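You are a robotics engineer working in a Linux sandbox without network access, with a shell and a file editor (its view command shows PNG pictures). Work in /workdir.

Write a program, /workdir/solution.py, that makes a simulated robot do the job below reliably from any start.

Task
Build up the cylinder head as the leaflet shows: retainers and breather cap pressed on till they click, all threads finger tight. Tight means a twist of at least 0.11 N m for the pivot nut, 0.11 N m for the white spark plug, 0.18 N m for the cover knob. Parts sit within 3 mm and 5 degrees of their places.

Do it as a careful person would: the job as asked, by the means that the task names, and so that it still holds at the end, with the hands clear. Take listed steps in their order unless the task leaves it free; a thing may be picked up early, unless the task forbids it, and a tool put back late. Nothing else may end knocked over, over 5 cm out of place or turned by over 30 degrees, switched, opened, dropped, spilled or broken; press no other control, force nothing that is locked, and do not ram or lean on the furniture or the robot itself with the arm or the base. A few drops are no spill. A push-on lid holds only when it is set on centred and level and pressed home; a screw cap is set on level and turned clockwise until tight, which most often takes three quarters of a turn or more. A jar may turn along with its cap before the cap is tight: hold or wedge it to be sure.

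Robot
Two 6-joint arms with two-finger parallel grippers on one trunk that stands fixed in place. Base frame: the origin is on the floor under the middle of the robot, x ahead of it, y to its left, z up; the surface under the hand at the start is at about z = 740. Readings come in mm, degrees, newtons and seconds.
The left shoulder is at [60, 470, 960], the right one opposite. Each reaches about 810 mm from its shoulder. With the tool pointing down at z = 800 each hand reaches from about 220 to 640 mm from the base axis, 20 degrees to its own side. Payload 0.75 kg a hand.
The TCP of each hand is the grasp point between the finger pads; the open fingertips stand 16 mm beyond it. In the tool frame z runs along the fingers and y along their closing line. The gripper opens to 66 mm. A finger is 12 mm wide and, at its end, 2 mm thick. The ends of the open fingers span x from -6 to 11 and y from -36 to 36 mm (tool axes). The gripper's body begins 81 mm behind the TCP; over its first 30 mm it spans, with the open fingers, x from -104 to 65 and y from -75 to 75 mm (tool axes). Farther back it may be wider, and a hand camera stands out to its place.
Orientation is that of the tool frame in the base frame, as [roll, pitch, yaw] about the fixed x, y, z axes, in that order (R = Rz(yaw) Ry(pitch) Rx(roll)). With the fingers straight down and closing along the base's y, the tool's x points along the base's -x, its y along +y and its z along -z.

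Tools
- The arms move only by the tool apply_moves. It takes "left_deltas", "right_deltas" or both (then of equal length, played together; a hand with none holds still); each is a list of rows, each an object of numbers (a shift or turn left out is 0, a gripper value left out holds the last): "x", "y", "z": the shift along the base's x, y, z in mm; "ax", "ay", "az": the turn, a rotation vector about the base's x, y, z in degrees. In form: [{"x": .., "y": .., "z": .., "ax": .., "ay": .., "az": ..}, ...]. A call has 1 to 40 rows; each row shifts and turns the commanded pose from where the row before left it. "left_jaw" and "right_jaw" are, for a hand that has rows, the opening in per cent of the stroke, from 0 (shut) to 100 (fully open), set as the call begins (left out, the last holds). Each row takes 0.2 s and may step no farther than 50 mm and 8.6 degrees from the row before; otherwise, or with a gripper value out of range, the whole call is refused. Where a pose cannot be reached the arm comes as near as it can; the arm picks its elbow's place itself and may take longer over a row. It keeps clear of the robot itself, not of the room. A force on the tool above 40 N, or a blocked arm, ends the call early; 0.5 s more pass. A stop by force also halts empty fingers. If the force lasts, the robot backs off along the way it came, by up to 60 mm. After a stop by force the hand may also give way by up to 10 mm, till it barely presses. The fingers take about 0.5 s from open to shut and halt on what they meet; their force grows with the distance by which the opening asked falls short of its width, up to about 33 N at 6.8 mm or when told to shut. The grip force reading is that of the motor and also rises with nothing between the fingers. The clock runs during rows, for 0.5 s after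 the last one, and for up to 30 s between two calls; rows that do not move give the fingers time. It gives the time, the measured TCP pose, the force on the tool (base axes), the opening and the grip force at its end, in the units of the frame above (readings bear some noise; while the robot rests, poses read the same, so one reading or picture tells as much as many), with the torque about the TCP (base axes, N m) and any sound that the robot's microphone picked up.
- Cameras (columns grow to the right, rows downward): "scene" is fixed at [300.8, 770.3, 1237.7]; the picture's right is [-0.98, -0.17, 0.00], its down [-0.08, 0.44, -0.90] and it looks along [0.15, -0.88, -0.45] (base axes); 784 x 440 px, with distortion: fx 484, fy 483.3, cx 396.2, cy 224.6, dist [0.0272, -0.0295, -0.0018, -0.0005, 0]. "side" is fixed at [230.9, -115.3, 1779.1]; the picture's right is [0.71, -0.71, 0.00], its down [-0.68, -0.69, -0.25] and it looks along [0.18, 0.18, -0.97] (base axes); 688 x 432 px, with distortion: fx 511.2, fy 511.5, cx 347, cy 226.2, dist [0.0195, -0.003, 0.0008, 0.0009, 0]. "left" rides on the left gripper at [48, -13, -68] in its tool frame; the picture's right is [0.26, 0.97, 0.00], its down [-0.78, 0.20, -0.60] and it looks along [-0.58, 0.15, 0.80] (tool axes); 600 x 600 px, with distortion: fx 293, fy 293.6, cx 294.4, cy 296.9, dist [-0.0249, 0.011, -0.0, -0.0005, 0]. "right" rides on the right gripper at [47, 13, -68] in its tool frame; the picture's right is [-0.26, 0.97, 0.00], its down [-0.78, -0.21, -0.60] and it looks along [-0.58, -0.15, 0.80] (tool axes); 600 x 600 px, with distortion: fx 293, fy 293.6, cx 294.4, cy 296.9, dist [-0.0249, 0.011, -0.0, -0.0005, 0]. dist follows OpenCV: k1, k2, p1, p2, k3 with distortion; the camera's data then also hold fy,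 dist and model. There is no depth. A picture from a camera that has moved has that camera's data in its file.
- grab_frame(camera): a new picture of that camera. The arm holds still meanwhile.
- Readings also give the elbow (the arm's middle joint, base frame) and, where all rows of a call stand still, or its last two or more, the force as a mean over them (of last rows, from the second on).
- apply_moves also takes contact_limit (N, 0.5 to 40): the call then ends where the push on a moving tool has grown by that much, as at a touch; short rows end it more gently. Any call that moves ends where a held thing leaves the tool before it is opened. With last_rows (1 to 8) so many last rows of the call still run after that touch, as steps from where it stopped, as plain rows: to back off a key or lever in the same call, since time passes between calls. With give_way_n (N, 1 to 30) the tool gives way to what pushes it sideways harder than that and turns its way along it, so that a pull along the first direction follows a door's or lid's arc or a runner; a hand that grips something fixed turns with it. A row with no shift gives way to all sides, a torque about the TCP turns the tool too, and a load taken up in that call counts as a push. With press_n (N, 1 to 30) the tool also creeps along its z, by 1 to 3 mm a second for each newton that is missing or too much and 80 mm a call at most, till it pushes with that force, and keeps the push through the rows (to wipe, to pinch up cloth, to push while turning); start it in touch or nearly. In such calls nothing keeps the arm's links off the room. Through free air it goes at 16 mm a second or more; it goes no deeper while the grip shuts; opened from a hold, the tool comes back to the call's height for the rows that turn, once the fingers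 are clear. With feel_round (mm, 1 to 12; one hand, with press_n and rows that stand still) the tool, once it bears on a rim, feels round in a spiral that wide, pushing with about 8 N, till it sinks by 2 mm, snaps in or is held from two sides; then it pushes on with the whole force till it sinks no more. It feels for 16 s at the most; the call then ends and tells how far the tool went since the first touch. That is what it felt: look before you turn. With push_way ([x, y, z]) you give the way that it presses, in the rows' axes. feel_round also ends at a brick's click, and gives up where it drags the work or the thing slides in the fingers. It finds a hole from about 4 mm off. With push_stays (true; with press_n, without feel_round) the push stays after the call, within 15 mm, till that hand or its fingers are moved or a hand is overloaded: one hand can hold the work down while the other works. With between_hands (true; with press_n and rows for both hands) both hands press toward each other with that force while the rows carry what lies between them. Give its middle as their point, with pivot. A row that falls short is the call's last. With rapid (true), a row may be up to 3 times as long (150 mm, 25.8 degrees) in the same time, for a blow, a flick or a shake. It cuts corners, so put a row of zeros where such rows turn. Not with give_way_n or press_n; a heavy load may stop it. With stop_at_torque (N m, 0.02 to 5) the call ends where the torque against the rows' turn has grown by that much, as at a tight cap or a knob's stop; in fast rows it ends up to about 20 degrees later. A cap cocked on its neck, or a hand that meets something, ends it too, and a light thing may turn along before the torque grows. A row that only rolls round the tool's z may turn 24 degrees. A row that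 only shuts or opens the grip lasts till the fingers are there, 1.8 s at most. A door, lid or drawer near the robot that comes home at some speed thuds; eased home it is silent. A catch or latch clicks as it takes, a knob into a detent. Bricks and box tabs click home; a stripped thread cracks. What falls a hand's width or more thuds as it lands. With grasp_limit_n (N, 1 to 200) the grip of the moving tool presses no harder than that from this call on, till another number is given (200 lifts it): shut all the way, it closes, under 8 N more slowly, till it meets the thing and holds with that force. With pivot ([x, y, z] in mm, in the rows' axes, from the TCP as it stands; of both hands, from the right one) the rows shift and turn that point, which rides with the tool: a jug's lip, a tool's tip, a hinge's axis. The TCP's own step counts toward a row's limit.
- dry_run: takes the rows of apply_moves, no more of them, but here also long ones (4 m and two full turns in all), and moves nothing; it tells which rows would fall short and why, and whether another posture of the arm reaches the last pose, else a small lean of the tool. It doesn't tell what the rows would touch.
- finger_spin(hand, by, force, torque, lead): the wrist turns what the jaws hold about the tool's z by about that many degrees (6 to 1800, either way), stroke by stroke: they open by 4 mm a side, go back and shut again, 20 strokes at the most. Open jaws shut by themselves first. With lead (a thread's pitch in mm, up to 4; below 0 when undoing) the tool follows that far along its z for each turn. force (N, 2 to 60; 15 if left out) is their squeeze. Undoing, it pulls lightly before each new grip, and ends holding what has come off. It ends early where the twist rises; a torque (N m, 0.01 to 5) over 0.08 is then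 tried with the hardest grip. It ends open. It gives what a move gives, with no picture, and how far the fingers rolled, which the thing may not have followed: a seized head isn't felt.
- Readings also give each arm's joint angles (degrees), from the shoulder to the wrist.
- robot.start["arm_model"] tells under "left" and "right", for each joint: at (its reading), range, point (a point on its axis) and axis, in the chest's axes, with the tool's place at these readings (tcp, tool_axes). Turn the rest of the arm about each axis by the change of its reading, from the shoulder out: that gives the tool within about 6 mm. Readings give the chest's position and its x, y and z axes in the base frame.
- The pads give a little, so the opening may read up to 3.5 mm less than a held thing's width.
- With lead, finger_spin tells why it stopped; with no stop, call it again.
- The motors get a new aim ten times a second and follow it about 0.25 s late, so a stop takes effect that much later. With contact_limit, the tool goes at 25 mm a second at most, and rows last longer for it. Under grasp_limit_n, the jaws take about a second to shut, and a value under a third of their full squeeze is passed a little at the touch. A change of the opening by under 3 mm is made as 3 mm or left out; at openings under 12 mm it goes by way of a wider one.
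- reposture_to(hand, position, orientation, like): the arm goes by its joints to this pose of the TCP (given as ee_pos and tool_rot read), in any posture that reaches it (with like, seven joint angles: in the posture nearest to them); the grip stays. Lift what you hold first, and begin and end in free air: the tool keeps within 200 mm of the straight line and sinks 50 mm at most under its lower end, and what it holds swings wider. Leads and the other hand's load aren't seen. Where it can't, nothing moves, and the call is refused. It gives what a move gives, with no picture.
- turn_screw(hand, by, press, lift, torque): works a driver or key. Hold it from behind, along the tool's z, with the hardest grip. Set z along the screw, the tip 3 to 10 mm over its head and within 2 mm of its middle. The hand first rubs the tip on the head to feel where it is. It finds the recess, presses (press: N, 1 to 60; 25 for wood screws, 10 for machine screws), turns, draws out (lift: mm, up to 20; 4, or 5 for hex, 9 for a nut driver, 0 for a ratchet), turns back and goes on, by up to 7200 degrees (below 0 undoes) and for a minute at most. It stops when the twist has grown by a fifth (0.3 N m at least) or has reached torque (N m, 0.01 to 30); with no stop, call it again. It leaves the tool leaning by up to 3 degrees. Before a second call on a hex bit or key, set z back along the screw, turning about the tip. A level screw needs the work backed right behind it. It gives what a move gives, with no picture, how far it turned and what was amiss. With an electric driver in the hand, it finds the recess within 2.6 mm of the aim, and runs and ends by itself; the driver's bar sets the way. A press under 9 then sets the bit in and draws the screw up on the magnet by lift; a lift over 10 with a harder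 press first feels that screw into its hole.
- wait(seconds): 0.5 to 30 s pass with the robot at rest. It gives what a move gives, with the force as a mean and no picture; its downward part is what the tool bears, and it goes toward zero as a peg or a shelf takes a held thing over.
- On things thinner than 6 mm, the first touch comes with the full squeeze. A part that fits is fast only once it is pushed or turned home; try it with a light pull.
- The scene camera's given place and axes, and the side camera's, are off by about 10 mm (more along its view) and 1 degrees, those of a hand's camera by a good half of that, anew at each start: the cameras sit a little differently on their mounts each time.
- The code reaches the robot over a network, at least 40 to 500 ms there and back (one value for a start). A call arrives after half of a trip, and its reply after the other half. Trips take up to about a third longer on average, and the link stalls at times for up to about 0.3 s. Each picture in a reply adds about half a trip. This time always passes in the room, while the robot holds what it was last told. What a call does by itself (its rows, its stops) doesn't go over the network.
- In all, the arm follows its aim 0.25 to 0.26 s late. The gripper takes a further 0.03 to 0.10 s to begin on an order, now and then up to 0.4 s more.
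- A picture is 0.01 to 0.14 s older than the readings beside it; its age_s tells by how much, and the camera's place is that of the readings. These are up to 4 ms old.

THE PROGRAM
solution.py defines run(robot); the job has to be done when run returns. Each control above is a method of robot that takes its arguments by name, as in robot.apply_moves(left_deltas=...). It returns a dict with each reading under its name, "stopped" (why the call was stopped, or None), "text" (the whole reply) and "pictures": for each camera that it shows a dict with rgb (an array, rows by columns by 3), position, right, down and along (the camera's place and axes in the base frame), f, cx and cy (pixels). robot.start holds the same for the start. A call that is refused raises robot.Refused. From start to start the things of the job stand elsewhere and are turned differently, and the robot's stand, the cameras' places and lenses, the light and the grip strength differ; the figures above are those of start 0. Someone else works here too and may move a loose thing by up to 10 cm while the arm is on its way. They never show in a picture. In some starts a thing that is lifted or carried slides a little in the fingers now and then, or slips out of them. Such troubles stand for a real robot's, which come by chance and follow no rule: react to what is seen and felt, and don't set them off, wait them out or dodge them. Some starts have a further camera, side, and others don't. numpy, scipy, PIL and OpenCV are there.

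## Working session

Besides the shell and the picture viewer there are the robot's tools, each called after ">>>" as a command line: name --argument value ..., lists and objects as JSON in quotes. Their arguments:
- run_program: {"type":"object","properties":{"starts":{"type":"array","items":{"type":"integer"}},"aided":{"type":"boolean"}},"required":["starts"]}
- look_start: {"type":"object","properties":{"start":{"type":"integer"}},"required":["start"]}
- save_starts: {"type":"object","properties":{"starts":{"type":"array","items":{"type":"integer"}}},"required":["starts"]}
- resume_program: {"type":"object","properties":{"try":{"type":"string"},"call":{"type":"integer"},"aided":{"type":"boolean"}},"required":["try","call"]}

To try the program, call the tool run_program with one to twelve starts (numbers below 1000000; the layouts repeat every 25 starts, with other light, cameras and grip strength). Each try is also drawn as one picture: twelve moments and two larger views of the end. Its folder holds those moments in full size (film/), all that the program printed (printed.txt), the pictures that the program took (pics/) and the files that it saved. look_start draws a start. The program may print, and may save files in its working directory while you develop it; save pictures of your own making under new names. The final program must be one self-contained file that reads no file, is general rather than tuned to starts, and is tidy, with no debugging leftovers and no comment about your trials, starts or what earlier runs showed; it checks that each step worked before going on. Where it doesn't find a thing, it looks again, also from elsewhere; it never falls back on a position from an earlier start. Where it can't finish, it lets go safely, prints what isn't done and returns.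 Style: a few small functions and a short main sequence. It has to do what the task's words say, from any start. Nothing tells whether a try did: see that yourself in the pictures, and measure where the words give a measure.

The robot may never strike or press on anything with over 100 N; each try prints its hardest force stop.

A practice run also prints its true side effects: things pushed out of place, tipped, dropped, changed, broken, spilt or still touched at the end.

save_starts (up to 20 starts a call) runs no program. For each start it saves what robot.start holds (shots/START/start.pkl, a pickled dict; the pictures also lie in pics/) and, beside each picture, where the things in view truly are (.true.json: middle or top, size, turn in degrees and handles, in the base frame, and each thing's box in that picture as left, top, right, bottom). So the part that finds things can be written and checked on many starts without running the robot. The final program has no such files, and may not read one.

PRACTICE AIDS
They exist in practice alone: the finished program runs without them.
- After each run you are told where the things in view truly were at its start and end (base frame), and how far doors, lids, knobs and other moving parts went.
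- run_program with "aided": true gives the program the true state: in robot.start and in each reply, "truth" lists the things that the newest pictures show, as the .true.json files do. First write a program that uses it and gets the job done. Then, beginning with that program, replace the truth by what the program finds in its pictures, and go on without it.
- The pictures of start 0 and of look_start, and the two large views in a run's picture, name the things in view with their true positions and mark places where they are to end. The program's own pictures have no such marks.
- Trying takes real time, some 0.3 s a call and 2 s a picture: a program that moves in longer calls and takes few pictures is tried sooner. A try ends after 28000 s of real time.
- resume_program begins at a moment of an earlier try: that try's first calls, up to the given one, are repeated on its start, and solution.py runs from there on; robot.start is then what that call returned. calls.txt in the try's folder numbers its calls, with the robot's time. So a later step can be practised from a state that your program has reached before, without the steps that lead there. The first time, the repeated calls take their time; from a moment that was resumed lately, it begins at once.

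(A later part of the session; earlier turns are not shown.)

```bash
cd /workdir; ls; ls src dev tools runs | head -120; wc -l src/*.py
```

```text
dev
pics
runs
shots
solution.py
src
start0
tools
v
dev:
__pycache__
base.py
config.py
edge.py
exp1.py
harness.py
phys.py
rec.py

runs:
003_start0
004_start11
005_start1
005_start13
005_start21
005_start3
005_start30
005_start7
006_start11
007_start11
008_start11
008_start3
008_start30
009_start3
010_start3
011_start11
011_start3
012_start3
013_start3
014_start3
015_start11
015_start3
015_start30
016_start11
016_start3
016_start30
016_start7
017_start3
018_start3
019_start3
020_start25
020_start26
020_start27
020_start28
020_start29
020_start30
020_start31
020_start32
020_start33
020_start34
020_start35
020_start36
021_start38
021_start40
021_start41
021_start42
021_start43
021_start44
021_start45
021_start46
021_start47
021_start48
021_start49
022_start26
022_start34
022_start36
022_start46
023_start26
023_start30
023_start34
023_start36
023_start38
023_start42
024_start50
024_start51
024_start52
024_start53
024_start54
024_start61
025_start50
025_start51
025_start52
025_start53
025_start54
025_start61

src:
__pycache__
arm.py
find.py
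geom.py
job.py
kin.py
parts.py
plan.py
sight.py
world.py

tools:
armfit.py
armfit2.py
board.py
calls.py
cq.py
dq.py
ed.py
f1.py
f2.py
f3.py
f4.py
f5.py
f6.py
f7.py
f8.py
fall.sh
fing.py
fing0.py
fing2.py
fingfit.py
  258 src/arm.py
  402 src/find.py
  182 src/geom.py
  375 src/job.py
  112 src/kin.py
  141 src/parts.py
  210 src/plan.py
  146 src/sight.py
   94 src/world.py
 1920 total
```

```bash
cd /workdir; cat src/geom.py src/sight.py src/world.py
```

```text
import copy
import itertools
from collections import Counter, namedtuple
from contextlib import suppress
from dataclasses import dataclass
from functools import cache, cached_property

import cv2
import numpy as np
from numpy.linalg import inv, norm
from scipy.optimize import LinearConstraint, least_squares, milp
from scipy.spatial import ConvexHull
from scipy.spatial.transform import Rotation

# ---------------------------------------------------------------- geometry

X, Y, Z = np.eye(3)


def unit(v):
    return np.asarray(v, float) / (norm(v, axis=-1, keepdims=True) + 1e-12)


def turn(degrees):
    """Rotation matrix of a rotation vector."""
    return cv2.Rodrigues(np.radians(np.asarray(degrees, float)))[0]


def turn_vector(rotation):
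    return np.degrees(cv2.Rodrigues(np.ascontiguousarray(rotation[:3, :3]))[0].ravel())


def angle(a, b):
    return np.degrees(np.arccos(np.clip(unit(a) @ unit(b), -1, 1)))


def bearing(v):
    return np.degrees(np.arctan2(v[1], v[0]))


def pose(place=(0, 0, 0), rotation=np.eye(3)):
    frame = np.eye(4)
    frame[:3, :3], frame[:3, 3] = rotation, place
    return frame


def nudge(x):
    return pose(x[:3], turn(x[3:6]))


def apply(frame, points):
    return np.asarray(points, float) @ frame[:3, :3].T + frame[:3, 3]


def apply_each(frames, points):
    return points @ frames[:, :3, :3].transpose(0, 2, 1) + frames[:, None, :3, 3]


def lifted(frame, height, way=Z):
    return pose(height * way) @ frame


def about(point, degrees):
    """The motion that turns round a point."""
    return pose(point, turn(degrees)) @ pose(-np.asarray(point, float))


def ring(radius, z, centre=(0, 0), sides=24):
    t = np.arange(sides) * 2 * np.pi / sides
    return np.c_[centre[0] + radius * np.cos(t), centre[1] + radius * np.sin(t), np.full(sides, z)]


def plate(size, radius, z, centre=(0, 0)):
    """Corners of a rectangle with rounded corners."""
    steps = np.linspace(0, 90, 5 if radius else 1)
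    t = np.radians(np.concatenate([steps + 90 * k for k in range(4)]))
    corners = np.repeat([(1, 1), (-1, 1), (-1, -1), (1, -1)], len(steps), 0)
    xy = centre + corners * (np.array(size) / 2 - radius) + radius * np.c_[np.cos(t), np.sin(t)]
    return np.c_[xy, np.full(len(t), z)]


def prism(outline, top):
    return np.vstack([outline, outline * (1, 1, 0) + top * Z])


def post(radius, bottom, top, centre=(0, 0), sides=24):
    return prism(ring(radius, bottom, centre, sides), top)


def faces(corners):
    """Bounding planes of the convex hull."""
    return np.unique(ConvexHull(corners).equations.round(5), axis=0)


def depth_outside(solids, points):
    """How far each point is, at the least, from the nearest solid; negative inside."""
    return np.min([(points @ s[:, :3].T + s[:, 3]).max(-1) for s in solids], 0)


def entry(solid, eye, rays):
    """After how many of its lengths each ray enters the solid."""
    rate = rays @ solid[:, :3].T
    t = -(solid[:, :3] @ eye + solid[:, 3]) / np.where(rate == 0, 1e-9, rate)
    enter, leave = np.where(rate < 0, t, 0).max(1), np.where(rate >= 0, t, np.inf).min(1)
    return np.where(enter < leave, enter, np.inf)


def behind(solid, eye, points):
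    """Which points the solid hides from the eye."""
    return entry(solid, eye, points - eye) < 1.0002


def moved(solids, frame):
    back = inv(frame)
    return [solid @ back for solid in solids]


def scatter(triangles, area):
    """About one point for each `area` of the triangles, with the number of its triangle."""
    total = np.cumsum(norm(np.cross(*(triangles[:, 1:] - triangles[:, :1]).transpose(1, 0, 2)), axis=1) / 2)
    for n, i in enumerate(np.searchsorted(total, np.arange(area / 2, total[-1], area))):
        a, b = sorted((n * 0.7549 % 1, n * 0.5698 % 1))
        yield i, (a, b - a, 1 - b) @ triangles[i]


class Shape:
    """Convex solids with rims and printed lines on them, sampled along their edges."""

    SMOOTH, SHARP, PRINTED = range(3)

    def __init__(self, solids, rims=(), prints=(), lines=(), step=2.0):
        self.bodies, self.solids = solids, [faces(corners) for corners in solids]
        self.corners = np.vstack([*solids, *lines])
        self.step, rows, skin = step, [], []
        for owner, corners in enumerate(solids):
            hull = ConvexHull(corners)
            skin += [np.r_[p, hull.equations[i, :3], owner] for i, p in scatter(corners[hull.simplices], 2 * step ** 2)]
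            for i, k in itertools.product(range(len(hull.simplices)), range(3)):
                j = hull.neighbors[i, k]
                n1, n2 = hull.equations[[i, j], :3]
                if i < j and n1 @ n2 < 0.9999:
                    ends = corners[np.delete(hull.simplices[i], k)]
                    rows += self._sample(*ends, n1, n2, n1 @ n2 < 0.8, owner)
        for kind, loops in ((self.SHARP, rims), (self.PRINTED, prints)):
            for loop in loops:
                up = unit(np.cross(loop[1] - loop[0], loop[2] - loop[1]))
                for a, b in zip(loop, np.roll(loop, -1, 0)):
                    rows += self._sample(a + 0.1 * up, b + 0.1 * up, up, up, kind, -1)
        for a, b in lines:
            rows += self._sample(a, b, Z, -Z, self.SHARP, -1)
        self.rows, self.skin = (self._bare(np.array(found)) for found in (rows, skin))

    def _sample(self, a, b, n1, n2, kind, owner):
        count = max(1, round(norm(b - a) / self.step))
        return [np.r_[a + (b - a) * (k + 0.5) / count, unit(b - a), n1, n2, kind, norm(b - a) / count, owner] for k in range(count)]

    def _bare(self, rows):
        """Leave out what lies within or against another of the solids."""
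        for owner, solid in enumerate(self.solids):
            rows = rows[(rows[:, -1] == owner) | (depth_outside([solid], rows[:, :3]) > 0.01)] if len(rows) else rows
        return rows

    def _unhidden(self, rows, eye):
        for owner, solid in enumerate(self.solids):
            rows = rows[(rows[:, -1] == owner) | ~behind(solid, eye, rows[:, :3])]
        return rows

    def edges(self, eye):
        """Points, directions and kinds of the edges that show from the eye."""
        rows = self.rows
        f1, f2 = (((eye - rows[:, :3]) * rows[:, k:k + 3]).sum(1) > 0 for k in (6, 9))
        rows = self._unhidden(rows[(f1 != f2) | (f1 & (rows[:, 12] != self.SMOOTH))], eye)
        return rows[:, :3], rows[:, 3:6], rows[:, 12] == self.PRINTED

    def surface(self, eye):
        """Points of the surface that shows from the eye, the area that each shows, and its solid."""
        rows = self._unhidden(self.skin[((eye - self.skin[:, :3]) * self.skin[:, 3:6]).sum(1) > 0], eye)
        return rows[:, :3], 2 * self.step ** 2 * (unit(eye - rows[:, :3]) * rows[:, 3:6]).sum(1), rows[:, 6].astype(int)


HOOK = [lambda *a: None]  # dev
note = lambda *a: HOOK[0](*a)  # dev
from geom import *

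# ---------------------------------------------------------------- pictures

BINS = 8


class Picture:
    """A camera frame. `blind` holds the solids that block its view, in its own frame, and `fingers` those of its hand."""

    def __init__(self, data):
        self.rgb = np.ascontiguousarray(data["rgb"])
        self.focal = np.array([data["f"], data.get("fy", data["f"])])
        self.centre = np.array([data["cx"], data["cy"]])
        self.dist = np.array(data.get("dist", np.zeros(5)), float)
        u, _, v = np.linalg.svd(np.c_[data["right"], data["down"], data["along"]])
        self.pose = pose(data["position"], u @ v)
        self.blind, self.fingers = [], []

    def pixels(self, points):
        """Pixels of points given in the camera's frame."""
        xy = np.clip(points[..., :2] / np.maximum(points[..., 2:], 1), -1.8, 1.8)
        x, y = xy[..., :1], xy[..., 1:]
        k1, k2, p1, p2, k3 = self.dist
        r = x * x + y * y
        skew = np.concatenate([2 * p1 * x * y + p2 * (r + 2 * x * x), p1 * (r + 2 * y * y) + 2 * p2 * x * y], -1)
        return (xy * (1 + r * (k1 + r * (k2 + r * k3))) + skew) * self.focal + self.centre

    def shows(self, points):
        uv = self.pixels(points)
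        seen = (points[:, 2] > 15) & (uv > 4).all(1) & (uv < np.array(self.rgb.shape[1::-1]) - 5).all(1)
        for solid in self.blind:
            seen[seen] = ~behind(solid, np.zeros(3), points[seen])
        return seen

    def outline(self, shape, frame):
        """The visible edges of a shape that stands at `frame` before the camera."""
        points, ways, printed = shape.edges(inv(frame)[:3, 3])
        seen = self.shows(apply(frame, points))
        points, ways = points[seen], ways[seen]
        uv = self.pixels(apply(frame, points))
        along = unit(self.pixels(apply(frame, points + 0.1 * ways)) - uv)
        return points, uv, along, printed[seen]

    def repainted(self, rgb):
        other = copy.copy(self)
        other.__dict__ = {name: value for name, value in vars(self).items() if name not in ("tone", "chamfer")}
        other.rgb = rgb
        return other

    @cached_property
    def tone(self):
        return 16 * np.sqrt(cv2.GaussianBlur(self.rgb.astype(np.float32), (0, 0), 0.8) + 4)

    @cached_property
    def chamfer(self):
        """For each direction, the distance from every pixel to the nearest edge that runs that way."""
        smooth = cv2.GaussianBlur(self.tone, (0, 0), 0.7)
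        dx, dy = (cv2.Sobel(smooth, cv2.CV_16S, *d) for d in ((1, 0), (0, 1)))
        size = np.hypot(dx, dy)
        low = max(14.0, 3 * float(np.median(size.max(2))))
        edge = cv2.Canny(dx, dy, low, 1.5 * low, L2gradient=True) > 0
        slope = np.take_along_axis(np.arctan2(dx, -dy), size.argmax(2)[..., None], 2)[..., 0] * BINS / np.pi
        off = [np.abs((slope - k + BINS / 2) % BINS - BINS / 2) for k in range(BINS)]
        return np.array([cv2.distanceTransform(np.uint8(~edge | (o > 0.9)), cv2.DIST_L2, 3).clip(0, 999) for o in off], np.float16)

    def misfit(self, uv, along):
        """Distance from each pixel to an edge of the given direction."""
        way = np.rint(np.arctan2(along[:, 1], along[:, 0]) * BINS / np.pi).astype(int) % BINS
        u, v = (np.clip(np.rint(uv[..., k]).astype(int), 0, self.rgb.shape[1 - k] - 1) for k in (0, 1))
        return np.float32(self.chamfer[way, v, u])

    def crossings(self, uv, along, printed, window):
        """Offsets and strengths of the four clearest edges on a line across each point."""
        s = np.arange(-window - 3, window + 3.1, 0.5)
        line = uv[:, None] + s[:, None] * (along @ [[0, -1], [1, 0]])[:, None]
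        tone = sum(sample(self.tone, line + k * along[:, None]) for k in (-1, 0, 1)) / 3
        step = norm(tone[:, 8:-4] - tone[:, 4:-8], axis=2) / 3.4
        white = cv2.GaussianBlur(tone[..., 0] + tone[..., 2], (7, 1), 1.2)
        left, mid, right = white[:, :-12], white[:, 6:-6], white[:, 12:]
        ridge = np.where(mid - np.maximum(left, right) > 4, (2 * mid - left - right) / 8, 0)
        r = np.where(printed[:, None], ridge, step)
        peaks = np.where((r[:, 1:-1] > r[:, :-2]) & (r[:, 1:-1] >= r[:, 2:]) & (r[:, 1:-1] > 2), r[:, 1:-1], 0)
        i = np.argsort(-peaks, 1)[:, :4]
        a, b, c = (np.take_along_axis(r, i + k, 1) for k in range(3))
        shift = np.clip((a - c) / (2 * np.minimum(a - 2 * b + c, -1e-6)), -0.5, 0.5)
        return s[i + 7] + shift / 2, np.minimum(np.take_along_axis(peaks, i, 1) / 12, 1)


def sample(image, uv):
    return cv2.remap(image, np.float32(uv), None, cv2.INTER_LINEAR, borderMode=cv2.BORDER_REPLICATE)


def linearise(views, place, x):
    """For each view the visible edge points, and how they move in the picture with x."""
    frames = [place(x + 1e-3 * e) for e in np.eye(len(x))]
    for k, ((picture, shape), frame) in enumerate(zip(views, place(x))):
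        points, uv, along, printed = picture.outline(shape, frame)
        if len(points):
            rate = np.stack([picture.pixels(apply(f[k], points)) - uv for f in frames], -1) / 1e-3
            yield picture, uv, along, printed, rate


def search(views, place, x, scales, seed=0):
    """Annealed random search for the x that lays the shapes' edges on the pictures' edges."""
    rng, cloud = np.random.default_rng(seed), None
    found = list(linearise(views, place, x))
    for scale in scales:
        if cloud is None:
            cloud = rng.normal(size=(6000, len(x)))
        else:
            cloud = cloud[rng.integers(len(cloud), size=(3, 2000))]
            cloud = cloud[0] + (cloud[1] - cloud[2]) * rng.uniform(0, 0.7, (2000, 1)) ** 2
        cost = (cloud ** 2).sum(1) / 400
        for picture, uv, along, _, rate in found:
            few = slice(None, None, 1 + len(uv) // 250)
            guess = uv[few] + np.einsum("pij,nj->npi", rate[few], cloud - x)
            cost += np.minimum(picture.misfit(guess, along[few]) / scale, 1).mean(1) / len(found)
        cloud = cloud[np.argsort(cost)[:120]]
    return cloud[0]


def fit(views, place, x, windows):
    """Fit x, which is standard normal beforehand, so that each (picture, shape) agrees at place(x).

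    Returns x, its information matrix and the share of the edges that were found.
    """
    information, share = np.eye(len(x)), 0
    for window in windows:
        sigma, rows = max(0.7, 0.3 * window), []
        for picture, uv, along, printed, rate in linearise(views, place, x):
            across = np.einsum("pi,pij->pj", along @ [[0, -1], [1, 0]], rate)
            rows.append((across, *picture.crossings(uv, along, printed, window)))
        if not rows:
            break
        rate, offset, strength = (np.vstack(column) for column in zip(*rows))
        step = np.zeros(len(x))
        for _ in range(8):
            error = offset - (rate @ step)[:, None]
            weight = strength * np.exp(-0.5 * (error / sigma) ** 2)
            weight /= weight.sum(1, keepdims=True) + 0.1
            gain = rate.T / (2 * sigma) ** 2
            information = gain * weight.sum(1) @ rate + np.eye(len(x))
            step += np.linalg.solve(information, gain @ (weight * error).sum(1) - x - step)
        x, share = x + step, (weight.sum(1) > 0.4).mean()
    return x, information, share
from sight import *

# ---------------------------------------------------------------- the work
# Work frame: the origin is on the board under the middle of the head, x points to the leaflet.

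BOARD_SIZE, BOARD_MIDDLE, BOARD_THICK = (309, 721), (-30.1, 0), 10
TABLE_HEIGHT = 740
SIDES = (20, -20)

# size, middle, corner radius, bottom and top
BLOCKS = [(BOARD_SIZE, BOARD_MIDDLE, 0, -BOARD_THICK, 0), ((32.6, 82.6), (80.3, 175.5), 4, 0, 29.5),
          ((39.7, 90.9), (82.5, -176.3), 4, 0, 21), ((34.4, 34.4), (18.2, -165.6), 4, 0, 11.3),
          ((8, 120), (-52.5, -165), 0, 0, 8), ((8, 120), (-97.5, -165), 0, 0, 8),
          ((159.5, 163.5), (0, 0), 5, 0, 11), ((141.6, 100.4), (0, 0), 18.5, 11, 90), ((98, 94), (18, 0), 18.5, 90, 98)]
TUB = prism(plate((320, 250), 0, -BOARD_THICK, (250, -560)), 85)
TABLE = prism(plate((3000, 3000), 0, -500), -BOARD_THICK)

BLUE, YELLOW, CORK, RED, BLACK, WHITE, STEEL = range(7)


def fixtures(more_solids=(), more_rims=()):
    """The board with its print, the holders and the bare head."""
    solids = [prism(plate(size, radius, bottom, middle), top) for size, middle, radius, bottom, top in BLOCKS]
    solids += [post(7.4, 98, 118, (18, 0))]
    for y in SIDES:
        solids += [post(5.5, 98, 128, (18, y)), post(3.8, 128, 147, (18, y)), post(2.6, 104, 127, (-4, y))]
    rims = [ring(11.6, 98, (-54.2, 0)), ring(7.9, 98, (-54.2, 0)), plate((77.2, 71.5), 7.4, 104, (18, 0)),
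            ring(7.2, 21, (82.5, -150.6)), ring(3.1, 21, (82.5, -205.8)), ring(4.7, 11.3, (18.2, -165.6))]
    prints = [ring(13.9, 0, (x, y)) for x in (-125, -65) for y in (150, 200)]
    prints += [ring(11.8, 0, (x, 270.1)) for x in (-124.7, -65)]
    prints += [plate((66.8, 25.3), 5, 0, (3.5, y)) for y in (150, 200)]
    prints += [plate((167.2, 172.2), 5, 0), plate((107.2, 104.2), 5, 0, (-15.2, -285.7))]
    return Shape([*solids, *more_solids], [*rims, *more_rims], prints, step=4)


@cache
def floor_map():
    heights = np.full((1600, 1600), -BOARD_THICK, np.float32)
    for size, middle, radius, _, top in BLOCKS:
        cv2.fillConvexPoly(heights, np.int32(np.rint(2 * plate(size, radius, 0, middle)[:, 1::-1] + 800)), top)
    return heights


def floor_height(xy):
    """The height of what a thing would rest on there."""
    cells = np.rint(2 * xy[..., :2] + 800).astype(int).clip(0, 1599)
    return floor_map()[cells[..., 0], cells[..., 1]].astype(float)


class Relief:
    """A height map of convex bodies on the table, also widened by several margins."""

    CELL, SIZE, MARGINS = 1.5, np.array([640, 1000]), np.float32([-1.5, 0, 1.5, 3, 4.5, 7.5, 12, 24])

    def __init__(self, bodies):
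        top, sky = np.full(self.SIZE, -BOARD_THICK, np.float32), 1e6 * Z
        for corners in bodies:
            window = tuple(slice(low, high + 1) for low, high in zip(self.cells(corners.min(0)), self.cells(corners.max(0))))
            xy = (np.mgrid[window].reshape(2, -1).T - self.SIZE / 2) * self.CELL
            height = sky[2] * (1 - entry(faces(corners), sky, np.c_[xy, np.zeros(len(xy))] - sky))
            top[window] = np.maximum(top[window], height.reshape(top[window].shape))
        layers = [cv2.erode(top, None), top]
        for k in range(round(self.MARGINS[-1] / self.CELL)):
            layers.append(cv2.dilate(layers[-1], cv2.getStructuringElement((cv2.MORPH_RECT, cv2.MORPH_CROSS)[k % 2], (3, 3))))
        self.tops = np.array([layers[round(margin / self.CELL) + 1].ravel() for margin in self.MARGINS])

    def cells(self, points):
        return np.rint(points[..., :2] / self.CELL + self.SIZE / 2).astype(int).clip(0, self.SIZE - 1)

    def room(self, points):
        """How far, at the least, each set of points keeps from the bodies; negative where it cuts in."""
        cells = self.cells(points) @ (self.SIZE[1], 1)
        return np.max([np.minimum((points[..., 2] - top[cells]).min(-1), margin) for top, margin in zip(self.tops, self.MARGINS)], 0)


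def find_board(pictures):
    """The rough pose of the work frame in the base frame, from the board's green."""
    grid = np.dstack([*np.mgrid[0:1000:8, -1000:1000:8], np.full((125, 250), TABLE_HEIGHT + BOARD_THICK)])
    green, seen = np.zeros((2, *grid.shape[:2]), np.float32)
    for picture in pictures:
        points = apply(inv(picture.pose), grid)
        r, g, b = sample(cv2.blur(np.float32(picture.rgb), (3, 3)), picture.pixels(points)).transpose(2, 0, 1) + 4
        shown = picture.shows(points.reshape(-1, 3)).reshape(seen.shape)
        green += shown * (g > 1.27 * r) * (g > b) * (b > 0.7 * g)
        seen += shown * (g > 0.4 * np.percentile(picture.rgb, 90))
    vote, fits = green / np.maximum(np.maximum(seen, green), 1), []
    for yaw in np.arange(-30, 30.1, 1.5):
        cells = np.dstack(np.mgrid[-440:441:8, -440:441:8]) @ turn(yaw * Z)[:2, :2]
        inside = (np.abs(cells - BOARD_MIDDLE) < np.divide(BOARD_SIZE, 2)).all(2) & (np.abs(cells) > 80).any(2)
        score = cv2.filter2D(vote, -1, np.float32(inside), borderType=cv2.BORDER_CONSTANT)
        score = cv2.GaussianBlur(score, (0, 0), 2)
        fits.append((score.max(), yaw, grid.reshape(-1, 3)[score.argmax()]))
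    score, yaw, place = max(fits, key=lambda found: found[0] * (1 - (found[1] / 100) ** 2))
    return pose(place, turn(yaw * Z)) if score > 300 else None
```

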